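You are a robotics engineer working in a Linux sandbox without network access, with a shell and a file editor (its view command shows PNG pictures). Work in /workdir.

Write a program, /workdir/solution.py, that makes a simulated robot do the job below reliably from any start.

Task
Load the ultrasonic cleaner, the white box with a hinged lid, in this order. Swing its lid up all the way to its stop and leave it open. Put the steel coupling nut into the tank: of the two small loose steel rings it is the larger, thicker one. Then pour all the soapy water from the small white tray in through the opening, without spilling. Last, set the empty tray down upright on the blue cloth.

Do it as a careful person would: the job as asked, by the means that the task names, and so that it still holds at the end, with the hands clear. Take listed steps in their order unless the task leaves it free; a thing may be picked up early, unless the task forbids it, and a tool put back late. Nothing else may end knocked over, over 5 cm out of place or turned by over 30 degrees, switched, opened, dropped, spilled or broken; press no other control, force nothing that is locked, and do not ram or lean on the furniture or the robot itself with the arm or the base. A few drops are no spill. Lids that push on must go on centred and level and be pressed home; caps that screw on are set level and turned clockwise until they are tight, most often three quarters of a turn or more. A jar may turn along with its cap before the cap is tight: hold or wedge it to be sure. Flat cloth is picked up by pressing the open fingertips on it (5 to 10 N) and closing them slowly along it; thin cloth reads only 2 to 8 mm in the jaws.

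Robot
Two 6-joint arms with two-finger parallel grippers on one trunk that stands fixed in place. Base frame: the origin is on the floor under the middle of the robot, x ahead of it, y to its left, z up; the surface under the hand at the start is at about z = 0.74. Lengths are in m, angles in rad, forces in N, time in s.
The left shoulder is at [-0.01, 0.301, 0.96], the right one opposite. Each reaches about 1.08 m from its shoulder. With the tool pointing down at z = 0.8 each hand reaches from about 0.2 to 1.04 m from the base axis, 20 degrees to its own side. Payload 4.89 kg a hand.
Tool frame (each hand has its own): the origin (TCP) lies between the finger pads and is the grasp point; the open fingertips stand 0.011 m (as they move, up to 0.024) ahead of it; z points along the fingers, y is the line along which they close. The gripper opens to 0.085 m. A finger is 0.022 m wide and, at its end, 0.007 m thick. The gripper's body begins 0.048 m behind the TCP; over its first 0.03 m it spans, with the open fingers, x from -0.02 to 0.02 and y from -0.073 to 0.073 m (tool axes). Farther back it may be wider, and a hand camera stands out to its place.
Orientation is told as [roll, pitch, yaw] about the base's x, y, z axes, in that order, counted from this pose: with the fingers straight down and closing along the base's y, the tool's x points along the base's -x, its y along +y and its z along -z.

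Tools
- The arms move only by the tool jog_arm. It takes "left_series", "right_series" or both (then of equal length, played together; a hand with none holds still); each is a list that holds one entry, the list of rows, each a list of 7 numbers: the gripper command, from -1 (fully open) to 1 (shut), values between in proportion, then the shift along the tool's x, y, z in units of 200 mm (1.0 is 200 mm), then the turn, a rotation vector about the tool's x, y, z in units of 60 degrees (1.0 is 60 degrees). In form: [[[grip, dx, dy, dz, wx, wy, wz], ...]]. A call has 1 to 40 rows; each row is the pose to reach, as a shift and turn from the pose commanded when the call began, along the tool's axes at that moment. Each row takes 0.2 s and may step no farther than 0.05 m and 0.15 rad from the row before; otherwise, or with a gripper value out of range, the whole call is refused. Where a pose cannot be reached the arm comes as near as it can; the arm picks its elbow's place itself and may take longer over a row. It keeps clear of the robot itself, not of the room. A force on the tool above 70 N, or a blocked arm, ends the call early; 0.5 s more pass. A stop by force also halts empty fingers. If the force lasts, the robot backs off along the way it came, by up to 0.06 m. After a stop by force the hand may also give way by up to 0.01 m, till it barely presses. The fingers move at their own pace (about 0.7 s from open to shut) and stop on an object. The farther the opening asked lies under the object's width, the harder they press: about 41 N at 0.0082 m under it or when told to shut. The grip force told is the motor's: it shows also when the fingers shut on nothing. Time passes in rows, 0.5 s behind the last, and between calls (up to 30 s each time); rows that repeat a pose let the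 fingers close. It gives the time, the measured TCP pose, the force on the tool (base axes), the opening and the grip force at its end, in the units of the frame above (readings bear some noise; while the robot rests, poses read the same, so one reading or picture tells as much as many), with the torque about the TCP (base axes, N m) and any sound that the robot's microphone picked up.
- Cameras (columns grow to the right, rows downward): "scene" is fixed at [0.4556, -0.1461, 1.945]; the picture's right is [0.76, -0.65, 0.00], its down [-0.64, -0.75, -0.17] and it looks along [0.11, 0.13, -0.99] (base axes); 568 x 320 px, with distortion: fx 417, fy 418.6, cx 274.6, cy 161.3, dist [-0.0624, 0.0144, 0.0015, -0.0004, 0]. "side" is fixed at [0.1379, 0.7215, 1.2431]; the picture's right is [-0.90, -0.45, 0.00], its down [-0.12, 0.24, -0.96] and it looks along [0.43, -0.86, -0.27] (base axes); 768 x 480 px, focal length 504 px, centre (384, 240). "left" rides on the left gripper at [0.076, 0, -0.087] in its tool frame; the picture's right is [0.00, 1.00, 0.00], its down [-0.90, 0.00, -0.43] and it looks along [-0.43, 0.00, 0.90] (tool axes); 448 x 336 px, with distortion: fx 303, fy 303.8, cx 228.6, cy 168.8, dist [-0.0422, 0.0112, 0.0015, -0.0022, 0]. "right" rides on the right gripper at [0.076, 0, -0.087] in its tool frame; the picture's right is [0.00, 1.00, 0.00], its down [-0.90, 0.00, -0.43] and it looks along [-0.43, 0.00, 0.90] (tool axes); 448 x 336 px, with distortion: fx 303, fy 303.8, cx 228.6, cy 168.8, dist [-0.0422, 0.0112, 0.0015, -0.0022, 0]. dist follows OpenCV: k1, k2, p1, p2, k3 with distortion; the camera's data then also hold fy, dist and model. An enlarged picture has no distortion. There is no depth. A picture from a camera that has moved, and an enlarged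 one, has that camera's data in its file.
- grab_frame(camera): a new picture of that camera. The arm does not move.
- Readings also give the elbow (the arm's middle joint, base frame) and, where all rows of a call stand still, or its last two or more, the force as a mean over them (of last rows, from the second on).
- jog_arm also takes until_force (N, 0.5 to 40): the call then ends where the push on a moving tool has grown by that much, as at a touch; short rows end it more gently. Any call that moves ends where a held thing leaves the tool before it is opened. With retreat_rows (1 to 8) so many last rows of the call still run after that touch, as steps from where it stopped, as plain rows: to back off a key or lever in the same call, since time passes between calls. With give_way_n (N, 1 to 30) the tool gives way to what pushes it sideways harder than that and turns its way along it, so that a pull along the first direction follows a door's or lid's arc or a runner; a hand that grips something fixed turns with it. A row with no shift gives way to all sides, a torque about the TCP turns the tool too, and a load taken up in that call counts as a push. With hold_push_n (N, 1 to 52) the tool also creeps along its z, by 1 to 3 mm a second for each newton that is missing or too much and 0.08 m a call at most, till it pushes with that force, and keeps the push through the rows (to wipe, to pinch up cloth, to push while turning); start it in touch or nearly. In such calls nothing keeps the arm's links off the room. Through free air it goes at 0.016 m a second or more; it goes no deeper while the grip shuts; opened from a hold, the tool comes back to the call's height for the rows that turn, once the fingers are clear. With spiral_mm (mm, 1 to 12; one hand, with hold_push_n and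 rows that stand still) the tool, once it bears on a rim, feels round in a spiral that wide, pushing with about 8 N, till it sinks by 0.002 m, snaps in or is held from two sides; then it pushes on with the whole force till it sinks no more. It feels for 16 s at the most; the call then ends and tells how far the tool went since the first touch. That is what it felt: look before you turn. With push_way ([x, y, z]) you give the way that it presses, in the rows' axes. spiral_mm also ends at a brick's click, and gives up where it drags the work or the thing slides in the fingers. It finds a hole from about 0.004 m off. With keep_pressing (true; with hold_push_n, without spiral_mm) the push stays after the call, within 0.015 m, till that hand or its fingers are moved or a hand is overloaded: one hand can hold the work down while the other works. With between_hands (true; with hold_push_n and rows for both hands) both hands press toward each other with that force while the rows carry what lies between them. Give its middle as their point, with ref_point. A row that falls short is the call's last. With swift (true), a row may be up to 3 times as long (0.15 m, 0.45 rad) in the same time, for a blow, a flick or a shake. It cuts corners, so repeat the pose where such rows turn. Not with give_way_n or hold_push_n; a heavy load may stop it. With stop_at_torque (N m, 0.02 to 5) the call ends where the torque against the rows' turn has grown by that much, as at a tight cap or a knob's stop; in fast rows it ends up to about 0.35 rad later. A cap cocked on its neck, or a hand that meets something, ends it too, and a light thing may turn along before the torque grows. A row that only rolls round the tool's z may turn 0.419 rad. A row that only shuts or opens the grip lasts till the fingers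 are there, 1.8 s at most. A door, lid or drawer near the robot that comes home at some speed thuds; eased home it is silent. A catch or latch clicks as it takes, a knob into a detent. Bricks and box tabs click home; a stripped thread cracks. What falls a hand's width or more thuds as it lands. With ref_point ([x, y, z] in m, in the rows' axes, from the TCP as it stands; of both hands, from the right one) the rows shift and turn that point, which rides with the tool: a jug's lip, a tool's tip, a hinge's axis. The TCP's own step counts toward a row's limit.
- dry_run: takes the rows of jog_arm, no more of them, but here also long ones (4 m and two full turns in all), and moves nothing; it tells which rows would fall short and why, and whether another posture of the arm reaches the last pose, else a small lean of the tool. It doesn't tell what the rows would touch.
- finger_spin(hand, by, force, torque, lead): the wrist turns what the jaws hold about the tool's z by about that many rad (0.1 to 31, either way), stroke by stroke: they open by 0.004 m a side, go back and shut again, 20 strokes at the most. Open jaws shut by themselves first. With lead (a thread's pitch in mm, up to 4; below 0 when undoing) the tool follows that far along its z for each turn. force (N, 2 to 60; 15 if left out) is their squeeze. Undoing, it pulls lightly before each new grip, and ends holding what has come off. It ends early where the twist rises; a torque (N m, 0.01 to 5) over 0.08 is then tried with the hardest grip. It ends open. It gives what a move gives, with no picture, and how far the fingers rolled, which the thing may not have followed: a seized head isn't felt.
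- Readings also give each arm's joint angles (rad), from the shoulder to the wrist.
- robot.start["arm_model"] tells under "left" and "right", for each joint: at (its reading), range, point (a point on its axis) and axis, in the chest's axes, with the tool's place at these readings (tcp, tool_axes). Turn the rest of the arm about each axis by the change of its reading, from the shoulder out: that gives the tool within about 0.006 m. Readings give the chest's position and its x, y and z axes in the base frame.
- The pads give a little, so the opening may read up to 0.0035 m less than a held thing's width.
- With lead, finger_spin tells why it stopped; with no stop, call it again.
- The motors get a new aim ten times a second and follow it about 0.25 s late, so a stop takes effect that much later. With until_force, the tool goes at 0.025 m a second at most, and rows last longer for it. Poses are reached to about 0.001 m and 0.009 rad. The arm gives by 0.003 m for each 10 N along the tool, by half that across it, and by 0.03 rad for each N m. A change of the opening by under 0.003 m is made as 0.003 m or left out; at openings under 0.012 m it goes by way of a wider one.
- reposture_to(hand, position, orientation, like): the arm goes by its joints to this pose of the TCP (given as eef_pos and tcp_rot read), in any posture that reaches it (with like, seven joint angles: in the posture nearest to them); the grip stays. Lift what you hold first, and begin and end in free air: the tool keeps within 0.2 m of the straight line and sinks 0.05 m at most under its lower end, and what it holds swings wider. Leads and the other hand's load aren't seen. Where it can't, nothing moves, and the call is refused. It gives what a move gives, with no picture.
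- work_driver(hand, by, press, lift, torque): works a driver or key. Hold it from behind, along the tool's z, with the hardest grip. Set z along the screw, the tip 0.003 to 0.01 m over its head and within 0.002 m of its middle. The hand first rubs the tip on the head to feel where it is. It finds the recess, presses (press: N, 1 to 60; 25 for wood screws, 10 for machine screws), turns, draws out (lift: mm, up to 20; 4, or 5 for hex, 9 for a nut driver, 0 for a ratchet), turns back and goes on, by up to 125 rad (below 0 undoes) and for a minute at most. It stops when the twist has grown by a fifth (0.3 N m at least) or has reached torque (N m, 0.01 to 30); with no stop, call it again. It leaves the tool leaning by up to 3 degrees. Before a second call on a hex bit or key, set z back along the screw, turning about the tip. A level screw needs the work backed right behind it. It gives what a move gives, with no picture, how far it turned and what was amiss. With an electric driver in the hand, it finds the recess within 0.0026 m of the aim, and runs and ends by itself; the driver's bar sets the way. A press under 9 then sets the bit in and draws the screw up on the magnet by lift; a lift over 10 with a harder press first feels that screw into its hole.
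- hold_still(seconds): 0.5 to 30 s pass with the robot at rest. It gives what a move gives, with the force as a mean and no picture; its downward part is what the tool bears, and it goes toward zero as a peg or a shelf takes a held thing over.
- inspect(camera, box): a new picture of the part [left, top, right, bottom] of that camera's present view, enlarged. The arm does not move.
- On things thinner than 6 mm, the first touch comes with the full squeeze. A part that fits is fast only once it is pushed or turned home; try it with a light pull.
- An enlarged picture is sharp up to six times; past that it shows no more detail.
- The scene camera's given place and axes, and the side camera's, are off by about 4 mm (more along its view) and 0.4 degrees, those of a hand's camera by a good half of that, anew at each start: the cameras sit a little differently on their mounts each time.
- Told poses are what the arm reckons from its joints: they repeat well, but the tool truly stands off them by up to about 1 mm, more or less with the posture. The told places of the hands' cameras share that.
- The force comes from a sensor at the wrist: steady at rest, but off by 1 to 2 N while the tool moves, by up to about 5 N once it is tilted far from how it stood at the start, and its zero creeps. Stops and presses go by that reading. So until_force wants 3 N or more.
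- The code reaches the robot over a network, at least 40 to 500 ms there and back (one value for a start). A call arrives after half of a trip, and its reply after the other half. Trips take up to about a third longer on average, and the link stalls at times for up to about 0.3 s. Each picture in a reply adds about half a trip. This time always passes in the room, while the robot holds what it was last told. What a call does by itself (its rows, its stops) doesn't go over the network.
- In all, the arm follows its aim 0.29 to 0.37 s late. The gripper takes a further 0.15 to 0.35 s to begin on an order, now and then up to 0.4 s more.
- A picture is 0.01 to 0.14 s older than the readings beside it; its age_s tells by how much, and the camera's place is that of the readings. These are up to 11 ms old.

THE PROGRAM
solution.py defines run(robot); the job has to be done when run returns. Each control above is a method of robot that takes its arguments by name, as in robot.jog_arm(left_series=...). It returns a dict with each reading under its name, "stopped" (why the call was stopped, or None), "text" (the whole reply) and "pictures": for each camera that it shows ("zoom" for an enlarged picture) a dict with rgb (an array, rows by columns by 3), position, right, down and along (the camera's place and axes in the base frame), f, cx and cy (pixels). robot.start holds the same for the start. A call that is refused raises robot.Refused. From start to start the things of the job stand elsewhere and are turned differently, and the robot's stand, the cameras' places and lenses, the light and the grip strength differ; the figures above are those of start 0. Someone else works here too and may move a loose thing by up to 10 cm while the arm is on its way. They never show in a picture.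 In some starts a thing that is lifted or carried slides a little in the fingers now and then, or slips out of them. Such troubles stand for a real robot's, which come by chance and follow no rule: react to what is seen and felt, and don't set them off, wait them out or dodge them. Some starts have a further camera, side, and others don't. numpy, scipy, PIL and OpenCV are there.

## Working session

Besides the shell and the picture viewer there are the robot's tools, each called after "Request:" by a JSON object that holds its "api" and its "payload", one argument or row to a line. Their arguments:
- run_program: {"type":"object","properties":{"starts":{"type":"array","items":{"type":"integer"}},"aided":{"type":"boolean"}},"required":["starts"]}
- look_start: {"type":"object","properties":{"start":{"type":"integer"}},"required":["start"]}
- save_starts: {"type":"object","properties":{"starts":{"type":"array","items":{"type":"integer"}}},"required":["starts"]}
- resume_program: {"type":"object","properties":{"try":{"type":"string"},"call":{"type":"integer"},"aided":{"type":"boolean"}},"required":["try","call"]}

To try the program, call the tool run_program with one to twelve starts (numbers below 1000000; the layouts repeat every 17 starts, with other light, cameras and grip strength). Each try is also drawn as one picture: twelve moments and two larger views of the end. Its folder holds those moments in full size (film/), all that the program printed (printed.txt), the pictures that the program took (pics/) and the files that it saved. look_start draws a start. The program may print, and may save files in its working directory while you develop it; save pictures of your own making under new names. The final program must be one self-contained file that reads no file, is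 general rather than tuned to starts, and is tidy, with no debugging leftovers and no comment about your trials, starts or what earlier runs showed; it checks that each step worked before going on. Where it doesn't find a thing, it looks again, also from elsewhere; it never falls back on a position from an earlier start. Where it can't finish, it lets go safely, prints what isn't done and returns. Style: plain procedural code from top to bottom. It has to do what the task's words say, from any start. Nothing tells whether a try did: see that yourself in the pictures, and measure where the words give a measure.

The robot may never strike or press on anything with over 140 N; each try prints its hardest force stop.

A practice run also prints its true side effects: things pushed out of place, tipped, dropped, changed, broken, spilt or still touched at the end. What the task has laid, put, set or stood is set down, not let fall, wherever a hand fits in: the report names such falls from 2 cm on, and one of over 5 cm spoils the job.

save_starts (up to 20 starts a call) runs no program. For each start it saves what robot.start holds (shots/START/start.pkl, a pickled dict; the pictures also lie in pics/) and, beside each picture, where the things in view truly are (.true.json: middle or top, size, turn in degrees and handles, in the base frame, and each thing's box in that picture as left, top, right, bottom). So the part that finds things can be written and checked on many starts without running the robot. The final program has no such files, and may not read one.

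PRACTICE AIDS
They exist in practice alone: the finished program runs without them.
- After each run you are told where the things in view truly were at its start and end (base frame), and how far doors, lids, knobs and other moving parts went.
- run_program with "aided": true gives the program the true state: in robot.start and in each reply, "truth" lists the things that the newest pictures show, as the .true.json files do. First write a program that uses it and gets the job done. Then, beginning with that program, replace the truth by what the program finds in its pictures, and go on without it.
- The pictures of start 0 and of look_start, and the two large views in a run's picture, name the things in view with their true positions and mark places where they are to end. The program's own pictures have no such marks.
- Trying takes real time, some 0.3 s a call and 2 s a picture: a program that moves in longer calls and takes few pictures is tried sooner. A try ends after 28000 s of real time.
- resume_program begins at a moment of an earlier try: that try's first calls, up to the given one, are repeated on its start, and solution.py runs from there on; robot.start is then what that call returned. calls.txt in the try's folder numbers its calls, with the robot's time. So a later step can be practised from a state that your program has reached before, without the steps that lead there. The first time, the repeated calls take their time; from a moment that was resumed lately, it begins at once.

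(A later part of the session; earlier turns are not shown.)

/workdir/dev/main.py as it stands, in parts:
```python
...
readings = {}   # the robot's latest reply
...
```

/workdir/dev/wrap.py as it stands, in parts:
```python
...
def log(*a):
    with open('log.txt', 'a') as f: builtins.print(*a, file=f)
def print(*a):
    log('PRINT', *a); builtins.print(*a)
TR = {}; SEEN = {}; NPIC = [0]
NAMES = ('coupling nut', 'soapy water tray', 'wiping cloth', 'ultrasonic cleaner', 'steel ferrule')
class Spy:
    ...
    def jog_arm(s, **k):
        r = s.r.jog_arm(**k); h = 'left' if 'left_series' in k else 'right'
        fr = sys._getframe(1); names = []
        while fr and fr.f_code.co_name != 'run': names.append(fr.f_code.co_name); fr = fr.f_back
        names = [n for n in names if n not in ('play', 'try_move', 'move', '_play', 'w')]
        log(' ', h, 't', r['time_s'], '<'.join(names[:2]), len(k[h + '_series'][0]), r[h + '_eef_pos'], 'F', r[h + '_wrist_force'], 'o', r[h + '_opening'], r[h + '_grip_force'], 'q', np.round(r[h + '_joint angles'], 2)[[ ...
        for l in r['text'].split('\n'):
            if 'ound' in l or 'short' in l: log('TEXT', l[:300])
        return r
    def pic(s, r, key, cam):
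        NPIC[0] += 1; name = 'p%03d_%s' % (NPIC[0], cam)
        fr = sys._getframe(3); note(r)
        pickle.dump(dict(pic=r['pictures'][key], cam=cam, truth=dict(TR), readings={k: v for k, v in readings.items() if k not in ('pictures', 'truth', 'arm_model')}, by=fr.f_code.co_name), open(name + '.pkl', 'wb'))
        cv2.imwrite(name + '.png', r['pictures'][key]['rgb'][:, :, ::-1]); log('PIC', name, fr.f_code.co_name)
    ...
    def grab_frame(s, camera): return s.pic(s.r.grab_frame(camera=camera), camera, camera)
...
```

Request:
{"api": "run_program", "payload": {
  "starts": [110,111,112,113,114,115,116,117,118]
}}

```text
start 110: the program ran to its end; ended at 202 s after 86 calls; force stops 0; side effects: none; picture: runs/013_start110/film.png
truly, at the start (base frame, m): ultrasonic cleaner lid middle [0.762, -0.246, 0.867], turned to -0.0 degrees (shut 0.0, open 100.0); coupling nut middle [0.898, -0.007, 0.748], turned -90.0 degrees; ultrasonic cleaner middle [0.771, -0.244, 0.802], turned -91.0 degrees; soapy water tray middle [0.543, -0.202, 0.761], turned -148.0 degrees; wiping cloth middle [0.417, 0.048, 0.741], its own corners [[0.294, 0.174, 0.741], [0.29, -0.065, 0.741], [0.531, -0.072, 0.741], [0.536, 0.167, 0.741]], 100% lying open
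truly, at the end (base frame, m): ultrasonic cleaner lid middle [0.895, -0.249, 0.981], turned to 100.0 degrees (shut 0.0, open 100.0); coupling nut middle [0.761, -0.256, 0.789], turned -103.0 degrees; ultrasonic cleaner middle [0.771, -0.244, 0.802], turned -91.0 degrees; soapy water tray middle [0.42, 0.055, 0.762], turned -119.0 degrees; wiping cloth middle [0.417, 0.048, 0.741], its own corners [[0.294, 0.174, 0.741], [0.29, -0.065, 0.741], [0.531, -0.072, 0.741], [0.536, 0.167, 0.741]], 100% lying open; front organiser lid middle [0.697, 0.427, 0.896], turned to -0.0 degrees (shut 0.0, open 100.0); lid middle [0.59, 0.51, 0.829], turned -90.0 degrees
truly, parts that move: ultrasonic cleaner lid turns from 0 (shut) to 100 (open) degrees: -0 at the start, -0 to 100 on the way, 100 at the end; front organiser lid turns from 0 (shut) to 100 (open) degrees: -0 at the start, -0 to -0 on the way, -0 at the end; lower rod holder bolt turns from 0 (shut) to 360 (open) degrees: 0 at the start, 0 to 0 on the way, 0 at the end; lower rod holder slides from 0 (shut) to 170 (open) mm: 0 at the start, 0 to 0 on the way, 0 at the end; ultrasonic cleaner start key slides from 0 (shut) to 2 (open) mm: -0 at the start, -0 to -0 on the way, -0 at the end; dewar bail turns from -152 (shut) to 152 (open) degrees: 150.3 at the start, 150.3 to 150.3 on the way, 150.3 at the end; second organiser lid turns from 0 (shut) to 100 (open) degrees: -0 at the start, -0 to -0 on the way, -0 at the end; third organiser lid turns from 0 (shut) to 100 (open) degrees: -0 at the start, -0 to -0 on the way, -0 at the end
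Done: the lid is up, the nut and the water are in the tank, and the tray stands on the cloth.

start 111: the program ran to its end; ended at 210 s after 86 calls; force stops 0; side effects: none; picture: runs/013_start111/film.png
truly, at the start (base frame, m): ultrasonic cleaner lid middle [0.762, -0.196, 0.867], turned to -0.0 degrees (shut 0.0, open 100.0); coupling nut middle [0.898, 0.042, 0.748], turned -90.0 degrees; ultrasonic cleaner middle [0.771, -0.194, 0.802], turned -92.0 degrees; soapy water tray middle [0.549, -0.213, 0.761], turned 150.0 degrees; wiping cloth middle [0.417, 0.098, 0.741], its own corners [[0.295, 0.224, 0.741], [0.29, -0.015, 0.741], [0.531, -0.022, 0.741], [0.536, 0.217, 0.741]], 100% lying open
truly, at the end (base frame, m): ultrasonic cleaner lid middle [0.895, -0.199, 0.981], turned to 100.0 degrees (shut 0.0, open 100.0); coupling nut middle [0.757, -0.206, 0.789], turned -105.0 degrees; ultrasonic cleaner middle [0.771, -0.194, 0.802], turned -92.0 degrees; soapy water tray middle [0.433, 0.096, 0.762], turned 171.0 degrees; wiping cloth middle [0.417, 0.098, 0.741], its own corners [[0.295, 0.224, 0.741], [0.29, -0.015, 0.741], [0.531, -0.022, 0.741], [0.536, 0.217, 0.741]], 100% lying open; front organiser lid middle [0.697, 0.477, 0.896], turned to -0.0 degrees (shut 0.0, open 100.0); lid middle [0.59, 0.56, 0.829], turned -90.0 degrees
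truly, parts that move: ultrasonic cleaner lid turns from 0 (shut) to 100 (open) degrees: -0 at the start, -0 to 100 on the way, 100 at the end; front organiser lid turns from 0 (shut) to 100 (open) degrees: -0 at the start, -0 to -0 on the way, -0 at the end; lower rod holder bolt turns from 0 (shut) to 360 (open) degrees: 0 at the start, 0 to 0 on the way, 0 at the end; lower rod holder slides from 0 (shut) to 170 (open) mm: 0 at the start, 0 to 0 on the way, 0 at the end; ultrasonic cleaner start key slides from 0 (shut) to 2 (open) mm: -0 at the start, -0 to -0 on the way, -0 at the end; upper rod holder bolt turns from 0 (shut) to 360 (open) degrees: 0 at the start, 0 to 0 on the way, 0 at the end; dewar bail turns from -152 (shut) to 152 (open) degrees: 150.3 at the start, 150.3 to 150.3 on the way, 150.3 at the end; second organiser lid turns from 0 (shut) to 100 (open) degrees: -0 at the start, -0 to -0 on the way, -0 at the end
Done: the lid is up, the nut and the water are in the tank, and the tray stands on the cloth.

start 112: the program ran to its end; ended at 225 s after 85 calls; force stops 0; side effects: none; picture: runs/013_start112/film.png
truly, at the start (base frame, m): ultrasonic cleaner lid middle [0.812, -0.246, 0.867], turned to -0.0 degrees (shut 0.0, open 100.0); coupling nut middle [0.948, -0.007, 0.748], turned -90.0 degrees; ultrasonic cleaner middle [0.821, -0.244, 0.802], turned -91.0 degrees; soapy water tray middle [0.595, -0.287, 0.761], turned -1.0 degrees; wiping cloth middle [0.467, 0.048, 0.741], its own corners [[0.344, 0.174, 0.741], [0.34, -0.065, 0.741], [0.581, -0.072, 0.741], [0.586, 0.167, 0.741]], 100% lying open
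truly, at the end (base frame, m): ultrasonic cleaner lid middle [0.945, -0.249, 0.981], turned to 100.0 degrees (shut 0.0, open 100.0); coupling nut middle [0.81, -0.254, 0.789], turned -105.0 degrees; ultrasonic cleaner middle [0.821, -0.244, 0.802], turned -91.0 degrees; soapy water tray middle [0.464, 0.05, 0.762], turned 60.0 degrees; wiping cloth middle [0.467, 0.048, 0.741], its own corners [[0.344, 0.174, 0.741], [0.34, -0.065, 0.741], [0.581, -0.072, 0.741], [0.586, 0.167, 0.741]], 100% lying open; front organiser lid middle [0.747, 0.427, 0.896], turned to -0.0 degrees (shut 0.0, open 100.0); lid middle [0.64, 0.51, 0.829], turned -90.0 degrees
truly, parts that move: ultrasonic cleaner lid turns from 0 (shut) to 100 (open) degrees: -0 at the start, -0 to 100 on the way, 100 at the end; lower rod holder bolt turns from 0 (shut) to 360 (open) degrees: 0 at the start, 0 to 0 on the way, 0 at the end; lower rod holder slides from 0 (shut) to 170 (open) mm: 0 at the start, 0 to 0 on the way, 0 at the end; upper rod holder bolt turns from 0 (shut) to 360 (open) degrees: 0 at the start, 0 to 0 on the way, 0 at the end; spare valve knob turns from 0 (shut) to 180 (open) degrees: -0 at the start, -0 to -0 on the way, -0 at the end; dewar bail turns from -152 (shut) to 152 (open) degrees: 150.3 at the start, 150.3 to 150.3 on the way, 150.3 at the end; front organiser lid turns from 0 (shut) to 100 (open) degrees: -0 at the start, -0 to -0 on the way, -0 at the end; second organiser lid turns from 0 (shut) to 100 (open) degrees: -0 at the start, -0 to -0 on the way, -0 at the end
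Done: the lid is up, the nut and the water are in the tank, and the tray stands on the cloth.

start 113: the program ran to its end; ended at 220 s after 83 calls; force stops 0; side effects: none; picture: runs/013_start113/film.png
truly, at the start (base frame, m): ultrasonic cleaner lid middle [0.712, -0.246, 0.867], turned to -0.0 degrees (shut 0.0, open 100.0); coupling nut middle [0.848, -0.007, 0.748], turned -90.0 degrees; ultrasonic cleaner middle [0.721, -0.244, 0.802], turned -91.0 degrees; soapy water tray middle [0.528, -0.231, 0.761], turned -86.0 degrees; wiping cloth middle [0.367, 0.048, 0.741], its own corners [[0.244, 0.174, 0.741], [0.24, -0.065, 0.741], [0.481, -0.072, 0.741], [0.486, 0.167, 0.741]], 100% lying open
truly, at the end (base frame, m): ultrasonic cleaner lid middle [0.845, -0.249, 0.981], turned to 100.0 degrees (shut 0.0, open 100.0); coupling nut middle [0.711, -0.256, 0.789], turned -100.0 degrees; ultrasonic cleaner middle [0.721, -0.244, 0.802], turned -91.0 degrees; soapy water tray middle [0.371, 0.047, 0.762], turned -10.0 degrees; wiping cloth middle [0.367, 0.048, 0.741], its own corners [[0.244, 0.174, 0.741], [0.24, -0.065, 0.741], [0.481, -0.072, 0.741], [0.486, 0.167, 0.741]], 100% lying open; front organiser lid middle [0.647, 0.427, 0.896], turned to -0.0 degrees (shut 0.0, open 100.0); lid middle [0.54, 0.51, 0.829], turned -90.0 degrees
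truly, parts that move: ultrasonic cleaner lid turns from 0 (shut) to 100 (open) degrees: -0 at the start, -0 to 100 on the way, 100 at the end; front organiser lid turns from 0 (shut) to 100 (open) degrees: -0 at the start, -0 to -0 on the way, -0 at the end; second organiser lid turns from 0 (shut) to 100 (open) degrees: -0 at the start, -0 to -0 on the way, -0 at the end; lower rod holder bolt turns from 0 (shut) to 360 (open) degrees: 0 at the start, 0 to 0 on the way, 0 at the end; lower rod holder slides from 0 (shut) to 170 (open) mm: 0 at the start, 0 to 0 on the way, 0 at the end; ultrasonic cleaner start key slides from 0 (shut) to 2 (open) mm: -0 at the start, -0 to -0 on the way, -0 at the end; dewar bail turns from -152 (shut) to 152 (open) degrees: 150.3 at the start, 150.3 to 150.3 on the way, 150.3 at the end; third organiser lid turns from 0 (shut) to 100 (open) degrees: -0 at the start, -0 to -0 on the way, -0 at the end
Done: the lid is up, the nut and the water are in the tank, and the tray stands on the cloth.

start 114: the program ran to its end; ended at 210 s after 84 calls; force stops 0; side effects: none; picture: runs/013_start114/film.png
truly, at the start (base frame, m): ultrasonic cleaner lid middle [0.812, -0.196, 0.867], turned to -0.0 degrees (shut 0.0, open 100.0); coupling nut middle [0.948, 0.042, 0.748], turned -90.0 degrees; ultrasonic cleaner middle [0.821, -0.194, 0.802], turned -92.0 degrees; soapy water tray middle [0.61, -0.224, 0.761], turned -96.0 degrees; wiping cloth middle [0.467, 0.098, 0.741], its own corners [[0.345, 0.224, 0.741], [0.34, -0.015, 0.741], [0.581, -0.022, 0.741], [0.586, 0.217, 0.741]], 100% lying open
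truly, at the end (base frame, m): ultrasonic cleaner lid middle [0.945, -0.199, 0.981], turned to 100.0 degrees (shut 0.0, open 100.0); coupling nut middle [0.81, -0.205, 0.789], turned -108.0 degrees; ultrasonic cleaner middle [0.821, -0.194, 0.802], turned -91.0 degrees; soapy water tray middle [0.468, 0.096, 0.762], turned -120.0 degrees; wiping cloth middle [0.467, 0.098, 0.741], its own corners [[0.345, 0.224, 0.741], [0.34, -0.015, 0.741], [0.581, -0.022, 0.741], [0.586, 0.217, 0.741]], 100% lying open; front organiser lid middle [0.747, 0.477, 0.896], turned to -0.0 degrees (shut 0.0, open 100.0); lid middle [0.64, 0.56, 0.829], turned -90.0 degrees
truly, parts that move: ultrasonic cleaner lid turns from 0 (shut) to 100 (open) degrees: -0 at the start, -0 to 100 on the way, 100 at the end; lower rod holder bolt turns from 0 (shut) to 360 (open) degrees: 0 at the start, 0 to 0 on the way, 0 at the end; lower rod holder slides from 0 (shut) to 170 (open) mm: 0 at the start, 0 to 0 on the way, 0 at the end; ultrasonic cleaner start key slides from 0 (shut) to 2 (open) mm: -0 at the start, -0 to -0 on the way, -0 at the end; upper rod holder bolt turns from 0 (shut) to 360 (open) degrees: 0 at the start, 0 to 0 on the way, 0 at the end; spare valve knob turns from 0 (shut) to 180 (open) degrees: -0 at the start, -0 to -0 on the way, -0 at the end; dewar bail turns from -152 (shut) to 152 (open) degrees: 150.3 at the start, 150.3 to 150.3 on the way, 150.3 at the end; front organiser lid turns from 0 (shut) to 100 (open) degrees: -0 at the start, -0 to -0 on the way, -0 at the end
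Done: the lid is up, the nut and the water are in the tank, and the tray stands on the cloth.

start 115: the program ran to its end; ended at 230 s after 85 calls; force stops 0; side effects: none; picture: runs/013_start115/film.png
truly, at the start (base frame, m): ultrasonic cleaner lid middle [0.762, -0.246, 0.867], turned to -0.0 degrees (shut 0.0, open 100.0); coupling nut middle [0.898, -0.008, 0.748], turned -90.0 degrees; ultrasonic cleaner middle [0.771, -0.244, 0.802], turned -92.0 degrees; soapy water tray middle [0.537, -0.238, 0.761], turned 144.0 degrees; wiping cloth middle [0.417, 0.048, 0.741], its own corners [[0.294, 0.174, 0.741], [0.29, -0.065, 0.741], [0.531, -0.072, 0.741], [0.536, 0.167, 0.741]], 100% lying open
truly, at the end (base frame, m): ultrasonic cleaner lid middle [0.895, -0.249, 0.981], turned to 100.0 degrees (shut 0.0, open 100.0); coupling nut middle [0.759, -0.254, 0.789], turned -103.0 degrees; ultrasonic cleaner middle [0.771, -0.244, 0.802], turned -92.0 degrees; soapy water tray middle [0.421, 0.05, 0.762], turned 170.0 degrees; wiping cloth middle [0.417, 0.048, 0.741], its own corners [[0.294, 0.174, 0.741], [0.29, -0.065, 0.741], [0.531, -0.072, 0.741], [0.536, 0.167, 0.741]], 100% lying open; front organiser lid middle [0.697, 0.427, 0.896], turned to -0.0 degrees (shut 0.0, open 100.0); lid middle [0.59, 0.51, 0.829], turned -90.0 degrees
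truly, parts that move: ultrasonic cleaner lid turns from 0 (shut) to 100 (open) degrees: -0 at the start, -0 to 100 on the way, 100 at the end; front organiser lid turns from 0 (shut) to 100 (open) degrees: -0 at the start, -0 to -0 on the way, -0 at the end; lower rod holder bolt turns from 0 (shut) to 360 (open) degrees: 0 at the start, 0 to 0 on the way, 0 at the end; lower rod holder slides from 0 (shut) to 170 (open) mm: 0 at the start, 0 to 0 on the way, 0 at the end; upper rod holder bolt turns from 0 (shut) to 360 (open) degrees: 0 at the start, 0 to 0 on the way, 0 at the end; spare valve knob turns from 0 (shut) to 180 (open) degrees: -0 at the start, -0 to -0 on the way, -0 at the end; dewar bail turns from -152 (shut) to 152 (open) degrees: 150.3 at the start, 150.3 to 150.3 on the way, 150.3 at the end; second organiser lid turns from 0 (shut) to 100 (open) degrees: -0 at the start, -0 to -0 on the way, -0 at the end
Done: the lid is up, the nut and the water are in the tank, and the tray stands on the cloth.

start 116: the program ran to its end; ended at 212 s after 84 calls; force stops 0; side effects: none; picture: runs/013_start116/film.png
truly, at the start (base frame, m): ultrasonic cleaner lid middle [0.812, -0.246, 0.867], turned to -0.0 degrees (shut 0.0, open 100.0); coupling nut middle [0.948, -0.008, 0.748], turned -90.0 degrees; ultrasonic cleaner middle [0.821, -0.244, 0.802], turned -92.0 degrees; soapy water tray middle [0.618, -0.195, 0.761], turned -94.0 degrees; wiping cloth middle [0.467, 0.048, 0.741], its own corners [[0.344, 0.174, 0.741], [0.34, -0.065, 0.741], [0.581, -0.072, 0.741], [0.586, 0.167, 0.741]], 100% lying open
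truly, at the end (base frame, m): ultrasonic cleaner lid middle [0.945, -0.249, 0.981], turned to 100.0 degrees (shut 0.0, open 100.0); coupling nut middle [0.81, -0.256, 0.789], turned -104.0 degrees; ultrasonic cleaner middle [0.821, -0.244, 0.802], turned -92.0 degrees; soapy water tray middle [0.471, 0.049, 0.762], turned -120.0 degrees; wiping cloth middle [0.467, 0.048, 0.741], its own corners [[0.344, 0.174, 0.741], [0.34, -0.065, 0.741], [0.581, -0.072, 0.741], [0.586, 0.167, 0.741]], 100% lying open; front organiser lid middle [0.747, 0.427, 0.896], turned to -0.0 degrees (shut 0.0, open 100.0); lid middle [0.64, 0.51, 0.829], turned -90.0 degrees
truly, parts that move: ultrasonic cleaner lid turns from 0 (shut) to 100 (open) degrees: -0 at the start, -0 to 100 on the way, 100 at the end; lower rod holder bolt turns from 0 (shut) to 360 (open) degrees: 0 at the start, 0 to 0 on the way, 0 at the end; lower rod holder slides from 0 (shut) to 170 (open) mm: 0 at the start, 0 to 0 on the way, 0 at the end; ultrasonic cleaner start key slides from 0 (shut) to 2 (open) mm: -0 at the start, -0 to -0 on the way, -0 at the end; upper rod holder bolt turns from 0 (shut) to 360 (open) degrees: 0 at the start, 0 to 0 on the way, 0 at the end; spare valve knob turns from 0 (shut) to 180 (open) degrees: -0 at the start, -0 to -0 on the way, -0 at the end; dewar bail turns from -152 (shut) to 152 (open) degrees: 150.3 at the start, 150.3 to 150.3 on the way, 150.3 at the end; front organiser lid turns from 0 (shut) to 100 (open) degrees: -0 at the start, -0 to -0 on the way, -0 at the end
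Done: the lid is up, the nut and the water are in the tank, and the tray stands on the cloth.

start 117: the program ran to its end; ended at 234 s after 101 calls; force stops 0; side effects: none; picture: runs/013_start117/film.png
truly, at the start (base frame, m): ultrasonic cleaner lid middle [0.762, -0.196, 0.867], turned to -0.0 degrees (shut 0.0, open 100.0); coupling nut middle [0.898, 0.042, 0.748], turned -90.0 degrees; ultrasonic cleaner middle [0.771, -0.194, 0.802], turned -92.0 degrees; soapy water tray middle [0.546, -0.177, 0.761], turned -105.0 degrees; wiping cloth middle [0.417, 0.098, 0.741], its own corners [[0.295, 0.224, 0.741], [0.29, -0.015, 0.741], [0.531, -0.022, 0.741], [0.536, 0.217, 0.741]], 100% lying open
truly, at the end (base frame, m): ultrasonic cleaner lid middle [0.895, -0.199, 0.981], turned to 100.0 degrees (shut 0.0, open 100.0); coupling nut middle [0.76, -0.205, 0.789], turned -97.0 degrees; ultrasonic cleaner middle [0.771, -0.194, 0.802], turned -92.0 degrees; soapy water tray middle [0.42, 0.103, 0.762], turned -120.0 degrees; wiping cloth middle [0.417, 0.098, 0.741], its own corners [[0.295, 0.224, 0.741], [0.29, -0.015, 0.741], [0.531, -0.022, 0.741], [0.536, 0.217, 0.741]], 100% lying open; front organiser lid middle [0.697, 0.477, 0.896], turned to -0.0 degrees (shut 0.0, open 100.0); lid middle [0.59, 0.56, 0.829], turned -90.0 degrees
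truly, parts that move: ultrasonic cleaner lid turns from 0 (shut) to 100 (open) degrees: -0 at the start, -0 to 100 on the way, 100 at the end; front organiser lid turns from 0 (shut) to 100 (open) degrees: -0 at the start, -0 to -0 on the way, -0 at the end; lower rod holder bolt turns from 0 (shut) to 360 (open) degrees: 0 at the start, 0 to 0 on the way, 0 at the end; lower rod holder slides from 0 (shut) to 170 (open) mm: 0 at the start, 0 to 0 on the way, 0 at the end; ultrasonic cleaner start key slides from 0 (shut) to 2 (open) mm: -0 at the start, -0 to -0 on the way, -0 at the end; upper rod holder bolt turns from 0 (shut) to 360 (open) degrees: 0 at the start, 0 to 0 on the way, 0 at the end; spare valve knob turns from 0 (shut) to 180 (open) degrees: -0 at the start, -0 to -0 on the way, -0 at the end; dewar bail turns from -152 (shut) to 152 (open) degrees: 150.3 at the start, 150.3 to 150.3 on the way, 150.3 at the end
The nut slipped out of the fingers; looking for it.
Done: the lid is up, the nut and the water are in the tank, and the tray stands on the cloth.

start 118: the program ran to its end; ended at 242 s after 83 calls; force stops 0; side effects: none; picture: runs/013_start118/film.png
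truly, at the start (base frame, m): ultrasonic cleaner lid middle [0.712, -0.146, 0.867], turned to -0.0 degrees (shut 0.0, open 100.0); coupling nut middle [0.848, 0.093, 0.748], turned -90.0 degrees; ultrasonic cleaner middle [0.721, -0.144, 0.802], turned -91.0 degrees; soapy water tray middle [0.486, -0.202, 0.761], turned 84.0 degrees; wiping cloth middle [0.367, 0.148, 0.741], its own corners [[0.244, 0.274, 0.741], [0.24, 0.035, 0.741], [0.481, 0.028, 0.741], [0.486, 0.267, 0.741]], 100% lying open
truly, at the end (base frame, m): ultrasonic cleaner lid middle [0.845, -0.149, 0.981], turned to 100.0 degrees (shut 0.0, open 100.0); coupling nut middle [0.711, -0.156, 0.789], turned -109.0 degrees; ultrasonic cleaner middle [0.721, -0.144, 0.802], turned -91.0 degrees; soapy water tray middle [0.373, 0.146, 0.762], turned 60.0 degrees; wiping cloth middle [0.367, 0.148, 0.741], its own corners [[0.244, 0.274, 0.741], [0.24, 0.035, 0.741], [0.481, 0.028, 0.741], [0.486, 0.267, 0.741]], 100% lying open; front organiser lid middle [0.647, 0.527, 0.896], turned to -0.0 degrees (shut 0.0, open 100.0); lid middle [0.54, 0.61, 0.829], turned -90.0 degrees
truly, parts that move: ultrasonic cleaner lid turns from 0 (shut) to 100 (open) degrees: -0 at the start, -0 to 100 on the way, 100 at the end; front organiser lid turns from 0 (shut) to 100 (open) degrees: -0 at the start, -0 to -0 on the way, -0 at the end; lower rod holder bolt turns from 0 (shut) to 360 (open) degrees: 0 at the start, 0 to 0 on the way, 0 at the end; lower rod holder slides from 0 (shut) to 170 (open) mm: 0 at the start, 0 to 0 on the way, 0 at the end; ultrasonic cleaner start key slides from 0 (shut) to 2 (open) mm: -0 at the start, -0 to -0 on the way, -0 at the end; upper rod holder bolt turns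 from 0 (shut) to 360 (open) degrees: 0 at the start, 0 to 0 on the way, 0 at the end; spare valve knob turns from 0 (shut) to 180 (open) degrees: -0 at the start, -0 to -0 on the way, -0 at the end; dewar bail turns from -152 (shut) to 152 (open) degrees: 150.3 at the start, 150.3 to 150.3 on the way, 150.3 at the end
Done: the lid is up, the nut and the water are in the tank, and the tray stands on the cloth.
```

```bash
cd /workdir && cat > dev/stat.py <<'EOF'
import sys, re, glob, collections, numpy as np
S = collections.defaultdict(list)
for d in sorted(sum([glob.glob('runs/%s*' % p) for p in sys.argv[1:]], [])):
    k = collections.Counter(); s = d.split('start')[1]
    for l in open(d + '/log.txt'):
        m = re.match(r'SHOWS (.*?) (True|False) band (\S+) view (\S+)/(\S+) good (\S+)', l)
        if m:
            key = 'SHOWS %s %s' % (m[1], m[3]); k[key] += 1
            S[key + ' #%d good' % min(k[key], 3)].append((float(m[6]), s)); 
            if m[2] == 'False': print(s, l.strip()[:120])
        m = re.match(r'RINGS (\S+) (\S+) \[\((\S+),.*?\), \((\S+),', l)
        if m: S['RINGS %s %s' % (m[1], m[2])].append((float(m[3]), s)); S['RINGS 2nd %s %s' % (m[1], m[2])].append((float(m[4]), s))
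        m = re.match(r'(LOWER|POUR) (\S+)', l)
        if m: k[m[1]] += 1; S['%s #%d' % (m[1], k[m[1]])].append((float(m[2]), s))
        if re.match(r'(TAKE|SWING_LID|END_WALL_IN_PLACE) False|HOLDS_WATER True|PRINT (?!Done)', l): print(s, l.strip()[:150])
        if 'STOP' in l and 'lower<' not in l: print(s, l.strip()[:220])
for k, v in sorted(S.items()):
    v = sorted(v); print('%-40s n=%d min %s med %s max %s' % (k, len(v), v[:2], v[len(v) // 2][0], v[-1]))
EOF
python dev/stat.py 012 013; grep -v "^PIC" runs/013_start117/log.txt | sed -n '/TAKE True/,/SHOWS cloth/p' | cut -c1-170 | head -50
```

```text
108 SHOWS tray False band 0.012 view 1.00/0.50 good 0.38 pose [  0.6    -0.107 -40.571] off None
116 SHOWS tray False band 0.012 view 1.00/0.50 good 0.58 pose [ 0.621 -0.191 86.92 ] off None
117 left t 83.0 place_nut<load_nut 10 [0.8609, 0.0467, 0.8392] F [0.2, -2.1, -1.3] o 0.0 19.4 q [ 0.31  0.94  1.15  2.53  1.66 -2.93] STOP stopped in row 5 (left hand): the held thing left the tool;
117 PRINT The nut slipped out of the fingers; looking for it.
LOWER #1                                 n=17 min [(-0.0004, '106'), (-0.0001, '116')] med 0.0002 max (0.0023, '111')
LOWER #2                                 n=17 min [(0.0002, '118'), (0.0003, '110')] med 0.0015 max (0.0182, '102')
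POUR #1                                  n=17 min [(0.9, '108'), (1.0, '112')] med 1.3 max (1.8, '111')
RINGS 0.005 0.740                        n=18 min [(0.84, '111'), (0.85, '118')] med 0.88 max (0.91, '116')
RINGS 0.005 0.781                        n=17 min [(0.93, '112'), (0.94, '102')] med 0.94 max (0.96, '105')
RINGS 0.010 0.740                        n=36 min [(0.8, '111'), (0.82, '115')] med 0.87 max (0.91, '117')
RINGS 0.080 0.781                        n=18 min [(0.14, '117'), (0.65, '115')] med 0.86 max (0.91, '104')
RINGS 0.110 0.740                        n=18 min [(0.74, '111'), (0.8, '115')] med 0.87 max (0.9, '116')
RINGS 0.110 0.865                        n=1 min [(0.19, '117')] med 0.19 max (0.19, '117')
RINGS 0.190 0.740                        n=18 min [(0.58, '106'), (0.58, '113')] med 0.67 max (0.73, '104')
RINGS 2nd 0.005 0.740                    n=18 min [(0.05, '113'), (0.05, '116')] med 0.08 max (0.13, '102')
RINGS 2nd 0.005 0.781                    n=17 min [(-0.02, '109'), (-0.02, '115')] med 0.01 max (0.07, '108')
RINGS 2nd 0.010 0.740                    n=36 min [(0.03, '111'), (0.04, '109')] med 0.07 max (0.14, '116')
RINGS 2nd 0.080 0.781                    n=18 min [(0.08, '111'), (0.1, '117')] med 0.13 max (0.17, '102')
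RINGS 2nd 0.110 0.740                    n=18 min [(0.34, '103'), (0.35, '112')] med 0.38 max (0.44, '102')
RINGS 2nd 0.110 0.865                    n=1 min [(0.15, '117')] med 0.15 max (0.15, '117')
RINGS 2nd 0.190 0.740                    n=18 min [(0.27, '115'), (0.3, '111')] med 0.33 max (0.38, '116')
SHOWS cleaner 0.000 #1 good              n=17 min [(0.81, '107'), (0.88, '102')] med 0.9 max (0.9, '118')
SHOWS cleaner 0.000 #2 good              n=17 min [(0.75, '102'), (0.75, '103')] med 0.77 max (0.79, '117')
SHOWS cleaner 0.018 #1 good              n=17 min [(0.92, '112'), (0.96, '111')] med 0.98 max (1.0, '117')
SHOWS cloth 0.000 #1 good                n=17 min [(1.0, '102'), (1.0, '103')] med 1.0 max (1.0, '118')
SHOWS cloth 0.000 #2 good                n=17 min [(1.0, '102'), (1.0, '103')] med 1.0 max (1.0, '118')
SHOWS cloth 0.024 #1 good                n=17 min [(1.0, '102'), (1.0, '103')] med 1.0 max (1.0, '118')
SHOWS open cleaner 0.005 #1 good         n=17 min [(0.76, '109'), (0.88, '103')] med 0.94 max (0.98, '106')
SHOWS tank 0.007 #1 good                 n=17 min [(1.0, '102'), (1.0, '103')] med 1.0 max (1.0, '118')
SHOWS tray 0.000 #1 good                 n=17 min [(1.0, '102'), (1.0, '103')] med 1.0 max (1.0, '118')
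SHOWS tray 0.000 #2 good                 n=17 min [(1.0, '102'), (1.0, '103')] med 1.0 max (1.0, '118')
SHOWS tray 0.003 #1 good                 n=17 min [(0.77, '107'), (0.77, '110')] med 0.81 max (1.0, '117')
SHOWS tray 0.012 #1 good                 n=17 min [(0.38, '108'), (0.58, '116')] med 1.0 max (1.0, '118')
SHOWS tray 0.012 #2 good                 n=2 min [(1.0, '108'), (1.0, '116')] med 1.0 max (1.0, '116')
TAKE True
  left t 83.0 place_nut<load_nut 10 [0.8609, 0.0467, 0.8392] F [0.2, -2.1, -1.3] o 0.0 19.4 q [ 0.31  0.94  1.15  2.53  1.66 -2.93] STOP stopped in row 5 (left hand): the
PRINT The nut slipped out of the fingers; looking for it.
  left t 86.3 rise<load_nut 13 [0.8606, 0.0468, 0.9334] F [0.2, -2.1, -1.0] o 0.0 19.1 q [ 0.31  0.84  1.08  2.34  1.66 -2.94] 
  left t 90.8 load_nut 19 [0.7068, -0.1848, 0.9682] F [0.2, -2.2, -1.0] o 0.0 19.4 q [ 0.63  0.82  1.02  2.26  1.68 -2.9 ] 
  left t 92.3 release<load_nut 1 [0.7065, -0.1847, 0.9687] F [0.2, -2.3, -0.5] o 0.0851 0.1 q [ 0.63  0.82  1.02  2.26  1.68 -2.91] 
RINGS 0.080 0.781 [(0.14, '[ 0.849 -0.144]', 'None'), (0.1, '[ 0.844 -0.249]', 'None')]
RINGS 0.110 0.865 [(0.19, '[ 0.695 -0.139]', 'None'), (0.15, '[ 0.843 -0.144]', 'None')]
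  left t 94.3 rise<find_nut 3 [0.7063, -0.1847, 0.9996] F [0.6, -2.5, -1.1] o 0.0847 0.0 q [ 0.63  0.8   0.98  2.2   1.68 -2.91] 
  left t 97.0 find_nut<load_nut 10 [0.752, 0.0571, 1.0429] F [0.3, -2.7, -0.7] o 0.0847 0.0 q [ 0.35  0.51  1.35  2.28  1.68 -2.92] 
RINGS 0.190 0.740 [(0.7, '[0.887 0.044]', 'None'), (0.34, '[ 0.946 -0.031]', 'None')]
RINGS 0.005 0.740 [(0.88, '[0.886 0.043]', 'None'), (0.07, '[0.911 0.022]', 'None')]
  left t 99.8 pick_nut<load_nut 7 [0.8188, 0.0493, 0.9043] F [0.0, -2.6, -0.5] o 0.0521 0.1 q [ 0.32  0.78  1.27  2.48  1.67 -2.93] 
RINGS 0.110 0.740 [(0.84, '[0.886 0.043]', 'None'), (0.37, '[ 0.958 -0.029]', 'None')]
  left t 106.2 pick_nut<load_nut 22 [0.8659, 0.0459, 0.8047] F [0.0, -2.2, -0.4] o 0.0521 0.1 q [ 0.31  1.    1.13  2.56  1.67 -2.93] 
RINGS 0.010 0.740 [(0.91, '[0.886 0.043]', 'None'), (0.09, '[0.864 0.022]', 'None')]
  left t 109.1 pick_nut<load_nut 8 [0.8817, 0.0437, 0.7683] F [-0.2, -2.0, -0.6] o 0.0521 0.1 q [ 0.3   1.09  1.05  2.56  1.66 -2.94] 
RINGS 0.010 0.740 [(0.84, '[0.885 0.043]', 'None'), (0.06, '[0.858 0.042]', 'None')]
  left t 111.2 take<pick_nut 3 [0.8814, 0.0435, 0.7686] F [0.0, -1.8, -0.6] o 0.0329 24.3 q [ 0.31  1.09  1.06  2.57  1.67 -2.95] 
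TAKE True
  left t 113.9 place_nut<load_nut 10 [0.8051, 0.0506, 0.9324] F [0.1, -2.4, -1.4] o 0.0329 23.8 q [ 0.33  0.72  1.3   2.44  1.67 -2.92] 
  left t 116.8 place_nut<load_nut 11 [0.7055, -0.1843, 0.9686] F [0.6, -1.8, -0.7] o 0.0325 23.2 q [ 0.63  0.82  1.03  2.27  1.67 -2.9 ] 
SHOWS open cleaner True band 0.005 view 0.53/0.30 good 0.94 pose [ 0.77  -0.194 -2.35 ] off None
  left t 119.8 place_nut<load_nut 10 [0.758, -0.2034, 0.8556] F [0.4, -2.3, -0.5] o 0.0325 22.1 q [ 0.61  1.06  0.87  2.35  1.67 -2.94] 
  left t 125.5 lower<place_nut 27 [0.7573, -0.2035, 0.8102] F [0.2, -2.7, -0.1] o 0.0325 22.9 q [ 0.61  1.11  0.88  2.42  1.67 -2.92] STOP stopped in row 25 (left hand): 
LOWER 0.0002
  left t 127.0 release<place_nut 1 [0.7574, -0.2035, 0.8103] F [0.9, -2.7, -0.3] o 0.0395 0.1 q [ 0.61  1.11  0.88  2.41  1.66 -2.93] 
  left t 129.3 rise<load_nut 8 [0.7571, -0.2032, 0.8695] F [0.7, -2.2, -0.9] o 0.0395 0.1 q [ 0.61  1.04  0.86  2.33  1.67 -2.94] 
  left t 131.6 load_nut 8 [0.7059, -0.1836, 0.968] F [0.6, -2.3, -1.2] o 0.0395 0.0 q [ 0.63  0.81  1.03  2.28  1.67 -2.91] 
  left t 133.1 release<load_nut 1 [0.7059, -0.1834, 0.9683] F [0.4, -2.5, -0.7] o 0.0847 0.0 q [ 0.63  0.82  1.03  2.27  1.68 -2.92] 
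RINGS 0.080 0.781 [(0.85, '[ 0.76  -0.205]', 'None'), (0.13, '[ 0.844 -0.249]', 'None')]
RINGS 0.005 0.781 [(0.95, '[ 0.76  -0.206]', 'None'), (0.01, '[ 0.739 -0.23 ]', 'None')]
  left t 135.5 rise<park 6 [0.7059, -0.1832, 1.0502] F [0.6, -2.2, -0.9] o 0.0847 0.0 q [ 0.63  0.77  0.89  2.08  1.67 -2.92] 
  left t 140.8 park<load_nut 23 [0.5776, 0.0981, 1.1446] F [0.2, -1.1, -0.6] o 0.0847 0.2 q [ 0.35  0.13  1.5   1.85  1.6  -1.42] 
  left t 146.1 park<load_nut 23 [0.4498, 0.3787, 1.2412] F [-0.2, 0.2, 0.3] o 0.0847 0.0 q [-0.24 -0.26  1.54  1.28  1.57 -0.24] 
SHOWS cloth True band 0.024 view 1.00/0.50 good 1.00 pose [ 0.416  0.097 88.762] off None
TAKE True
  right t 172.2 rise<pick_tray 6 [0.5025, -0.1724, 0.7944] F [1.0, -0.3, 1.6] o 0.0029 19.8 q [-0.05  0.42  2.38  2.94  0.98 -1.33] 
  right t 176.7 rise<pick_tray 19 [0.5026, -0.1728, 0.9334] F [0.7, -0.8, 1.7] o 0.0029 20.0 q [-0.05  0.04  2.28  2.45  0.97 -1.34] 
  right t 183.0 pour<empty_tray 28 [0.7246, -0.2725, 0.9336] F [1.0, -0.3, 1.2] o 0.0029 20.0 q [-0.19  0.5   1.57  1.96  0.97 -1.77] 
  right t 188.7 pour<empty_tray 25 [0.7253, -0.2628, 0.9379] F [-0.2, -0.2, -1.6] o 0.0029 19.7 q [ 0.04  0.51  1.46  1.97  1.57 -1.51] 
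  right t 194.4 pour<empty_tray 25 [0.7259, -0.2309, 0.958] F [-1.6, 0.6, -2.7] o 0.0029 19.5 q [ 0.27  0.66  1.21  1.67  2.15 -1.2 ] 
  right t 202.3 pour<empty_tray 36 [0.7274, -0.1851, 0.9639] F [-1.3, 0.3, -3.6] o 0.0029 19.1 q [ 0.44  1.    0.74  0.85  2.57 -0.6 ] 
  right t 208.2 pour<empty_tray 26 [0.7245, -0.2729, 0.9332] F [1.3, -0.2, 2.7] o 0.0029 19.1 q [-0.19  0.5   1.58  1.97  0.97 -1.77] 
POUR 1.5
  left t 209.1 locate<empty_tray 1 [0.4162, 0.4676, 1.215] F [0.9, -1.4, -0.2] o 0.0847 0.0 q [-0.78 -0.25  1.59  0.97  1.23 -2.41] 
SHOWS cloth True band 0.000 view 1.00/0.60 good 1.00 pose [ 0.418  0.101 88.442] off None
```

```bash
cd /workdir && grep -H LOWER runs/01[23]*/log.txt | awk -F'[/:]' '{printf "%s %s; ", $2, $4} END {print ""}'; grep -v "^PIC" runs/012_start102/log.txt | sed -n '/TRAY_GRASPS/,$p' | cut -c1-150; grep PIC runs/012_start102/log.txt | tail -12; ls runs/012_start102 runs/012_start102/film | head -30 | tr '\n' ' '
```

```text
012_start102 LOWER 0.0007; 012_start102 LOWER 0.0182; 012_start103 LOWER 0.0004; 012_start103 LOWER 0.0023; 012_start104 LOWER 0.0001; 012_start104 LOWER 0.0015; 012_start105 LOWER 0.0005; 012_start105 LOWER 0.0071; 012_start106 LOWER -0.0004; 012_start106 LOWER 0.0015; 012_start107 LOWER 0.0006; 012_start107 LOWER 0.0006; 012_start108 LOWER 0.0003; 012_start108 LOWER 0.0016; 012_start109 LOWER 0.0; 012_start109 LOWER 0.0012; 013_start110 LOWER 0.0002; 013_start110 LOWER 0.0003; 013_start111 LOWER 0.0023; 013_start111 LOWER 0.0177; 013_start112 LOWER 0.0008; 013_start112 LOWER 0.001; 013_start113 LOWER 0.0; 013_start113 LOWER 0.0019; 013_start114 LOWER 0.0013; 013_start114 LOWER 0.0016; 013_start115 LOWER 0.0002; 013_start115 LOWER 0.001; 013_start116 LOWER -0.0001; 013_start116 LOWER 0.0005; 013_start117 LOWER 0.0002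; 013_start117 LOWER 0.0116; 013_start118 LOWER 0.0; 013_start118 LOWER 0.0002; 
TRAY_GRASPS [[ 5.  1.]
 [ 5. -1.]]
  right t 130.3 pick_tray<empty_tray 8 [0.4679, -0.1527, 0.8817] F [1.7, -0.3, 3.0] o 0.0355 0.1 q [0.39 0.21 2.47 3.27 1.74 0.25] 
SHOWS tray True band 0.003 view 1.00/0.60 good 0.81 pose [ 0.547 -0.187  4.984] off None
  right t 137.3 pick_tray<empty_tray 26 [0.5415, -0.1453, 0.7748] F [2.4, -0.5, 3.2] o 0.0355 0.1 q [0.34 0.64 2.31 3.54 1.72 0.21] 
END_WALL_IN_PLACE True
  right t 138.8 take<pick_tray 3 [0.5414, -0.1453, 0.7748] F [2.6, -0.3, 3.2] o 0.0027 24.4 q [0.34 0.64 2.31 3.54 1.72 0.21] 
TAKE True
  right t 140.7 rise<pick_tray 6 [0.5416, -0.1453, 0.7944] F [1.8, -0.6, 0.9] o 0.0027 24.5 q [0.33 0.58 2.32 3.5  1.7  0.2 ] 
  right t 145.2 rise<pick_tray 19 [0.5414, -0.1447, 0.9334] F [1.8, 0.0, 0.9] o 0.0027 25.0 q [0.34 0.19 2.26 3.04 1.72 0.21] 
  right t 152.7 pour<empty_tray 34 [0.7247, -0.2767, 0.9334] F [-0.8, 1.7, -0.8] o 0.0027 24.9 q [-0.2   0.5   1.57  1.95  0.97 -1.78] 
  right t 158.4 pour<empty_tray 25 [0.7246, -0.2663, 0.9375] F [0.5, 0.4, -1.6] o 0.0027 24.1 q [ 0.03  0.51  1.46  1.97  1.57 -1.52] 
  right t 164.1 pour<empty_tray 25 [0.7257, -0.233, 0.9578] F [1.4, -1.0, -1.6] o 0.0027 23.8 q [ 0.27  0.66  1.22  1.68  2.15 -1.22] 
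  right t 172.1 pour<empty_tray 36 [0.7267, -0.188, 0.9641] F [3.0, -3.0, -0.2] o 0.0027 23.9 q [ 0.44  0.98  0.78  0.88  2.58 -0.61] 
  right t 178.0 pour<empty_tray 26 [0.7247, -0.2766, 0.9334] F [-0.6, 2.3, 0.5] o 0.0027 24.0 q [-0.2   0.5   1.57  1.95  0.97 -1.78] 
POUR 1.3
  left t 178.9 locate<empty_tray 1 [0.4171, 0.4646, 1.2146] F [-0.3, 1.0, 0.1] o 0.0852 0.1 q [-0.77 -0.26  1.59  0.98  1.23 -2.4 ] 
SHOWS cloth True band 0.000 view 1.00/0.60 good 1.00 pose [ 0.418  0.099 -1.558] off None
  right t 185.3 set_on_cloth<empty_tray 28 [0.3785, 0.1163, 0.9331] F [0.3, 1.2, 1.5] o 0.0027 23.7 q [ 0.75  0.29  2.12  3.    1.4  -0.25] 
  right t 188.3 set_on_cloth<empty_tray 10 [0.3779, 0.1168, 0.8104] F [0.0, 1.1, 2.1] o 0.0027 23.9 q [ 0.75  0.58  2.17  3.34  1.4  -0.25] 
  right t 191.1 lower<set_on_cloth 22 [0.3781, 0.1167, 0.7932] F [0.4, 1.4, 2.6] o 0.0027 24.1 q [ 0.76  0.63  2.17  3.38  1.41 -0.24] STOP stopped in
LOWER 0.0182
  right t 192.7 release<set_on_cloth 1 [0.3782, 0.1166, 0.7933] F [0.5, 1.3, 2.0] o 0.0348 0.0 q [ 0.75  0.63  2.17  3.38  1.39 -0.24] 
  right t 195.6 rise<set_on_cloth 11 [0.3777, 0.1167, 0.9328] F [0.2, 1.0, 1.7] o 0.0348 0.1 q [ 0.75  0.29  2.12  3.    1.4  -0.25] 
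  right t 197.7 locate<empty_tray 7 [0.4072, 0.0824, 1.0636] F [0.7, 0.8, -0.5] o 0.0852 0.0 q [ 0.74  0.26  1.48  1.75  1.57 -0.3 ] 
SHOWS tray True band 0.000 view 1.00/0.60 good 1.00 pose [ 0.423  0.105 59.823] off None
HOLDS_WATER False
  right t 202.7 park 20 [0.4492, -0.3794, 1.2407] F [0.6, 0.8, -0.6] o 0.0852 0.0 q [-0.24 -0.26  1.54  1.28  1.58 -0.24] 
PRINT Done: the lid is up, the nut and the water are in the tank, and the tray stands on the cloth.
PIC p018_left locate
PIC p019_scene rough_poses
PIC p020_left rough_poses
PIC p021_right rough_poses
PIC p022_right locate
PIC p023_right pick_tray
PIC p024_right pick_tray
PIC p025_left locate
PIC p026_left set_on_cloth
PIC p027_scene set_on_cloth
PIC p028_right locate
PIC p029_right empty_tray
runs/012_start102: calls.txt film film.png log.txt p001_scene.pkl p001_scene.png p002_left.pkl p002_left.png p003_right.pkl p003_right.png p004_right.pkl p004_right.png p005_right.pkl p005_right.png p006_right.pkl p006_right.png p007_left.pkl p007_left.png p008_left.pkl p008_left.png p009_left.pkl p009_left.png p010_left.pkl p010_left.png p011_left.pkl p011_left.png p012_left.pkl p012_left.png p013_left.pkl 
```

View /workdir/runs/012_start102/film.png

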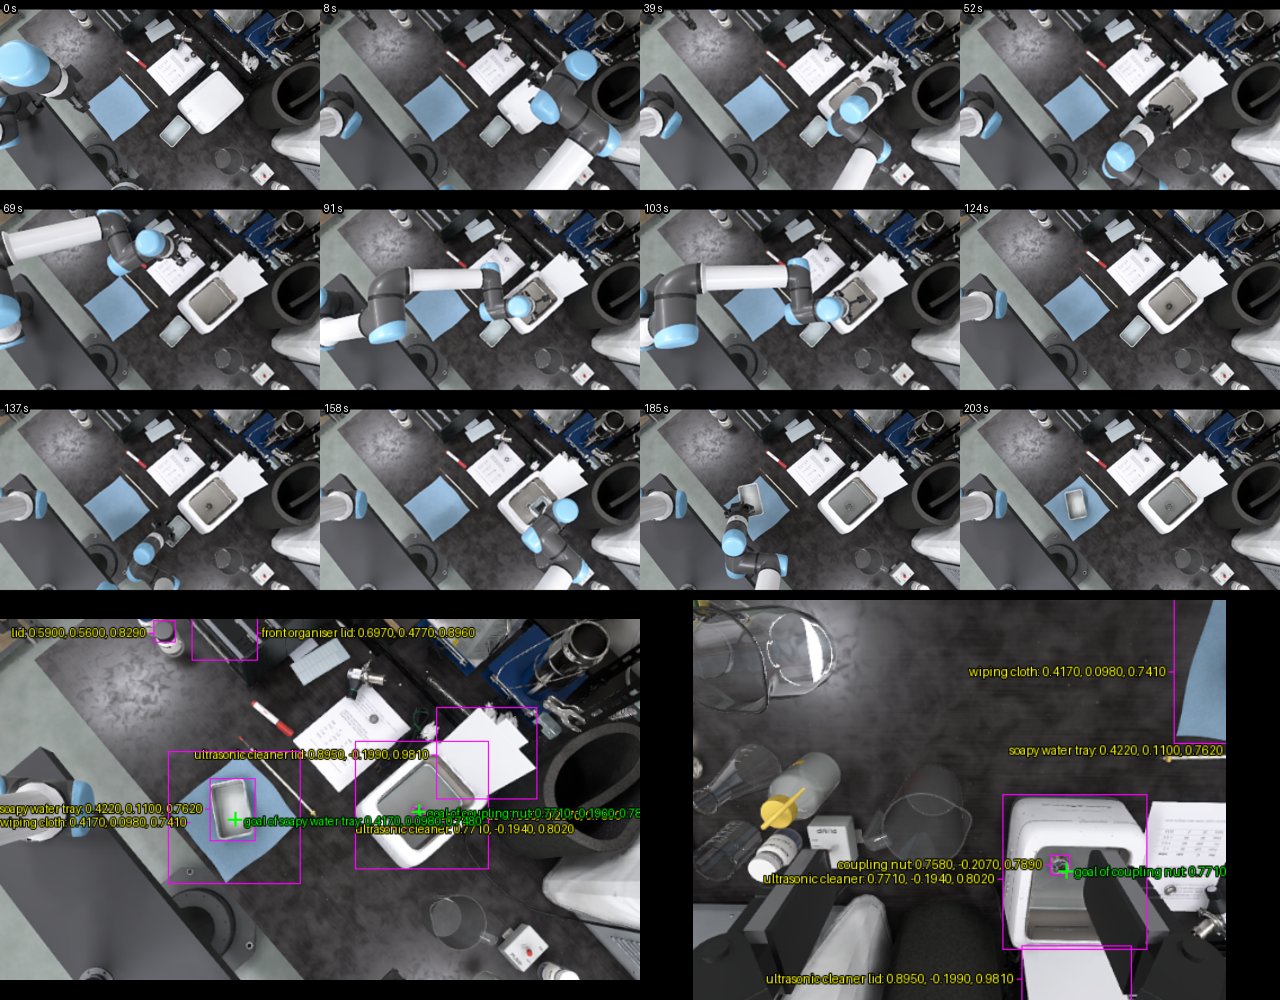

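```bash
cd /workdir && python - <<'EOF'
s = open('dev/wrap.py').read()
s = s.replace("""            if 'ound' in l or 'short' in l: log('TEXT', l[:300])
        return r""", """            if 'ound' in l or 'short' in l: log('TEXT', l[:300])
        if WATCH and h == 'right' and h in loads:
            readings.update(r); log('   torque', r['right_wrist_torque']); s.watch('right')
        return r
    def watch(s, cam):
        return (lambda: s.grab_frame(cam))()""")
s = s.replace("TR = {};", "WATCH = True\nTR = {};")
open('dev/wrap.py', 'w').write(s)
EOF
cat dev/main.py dev/wrap.py > solution.py
```

```text
(no output)
```

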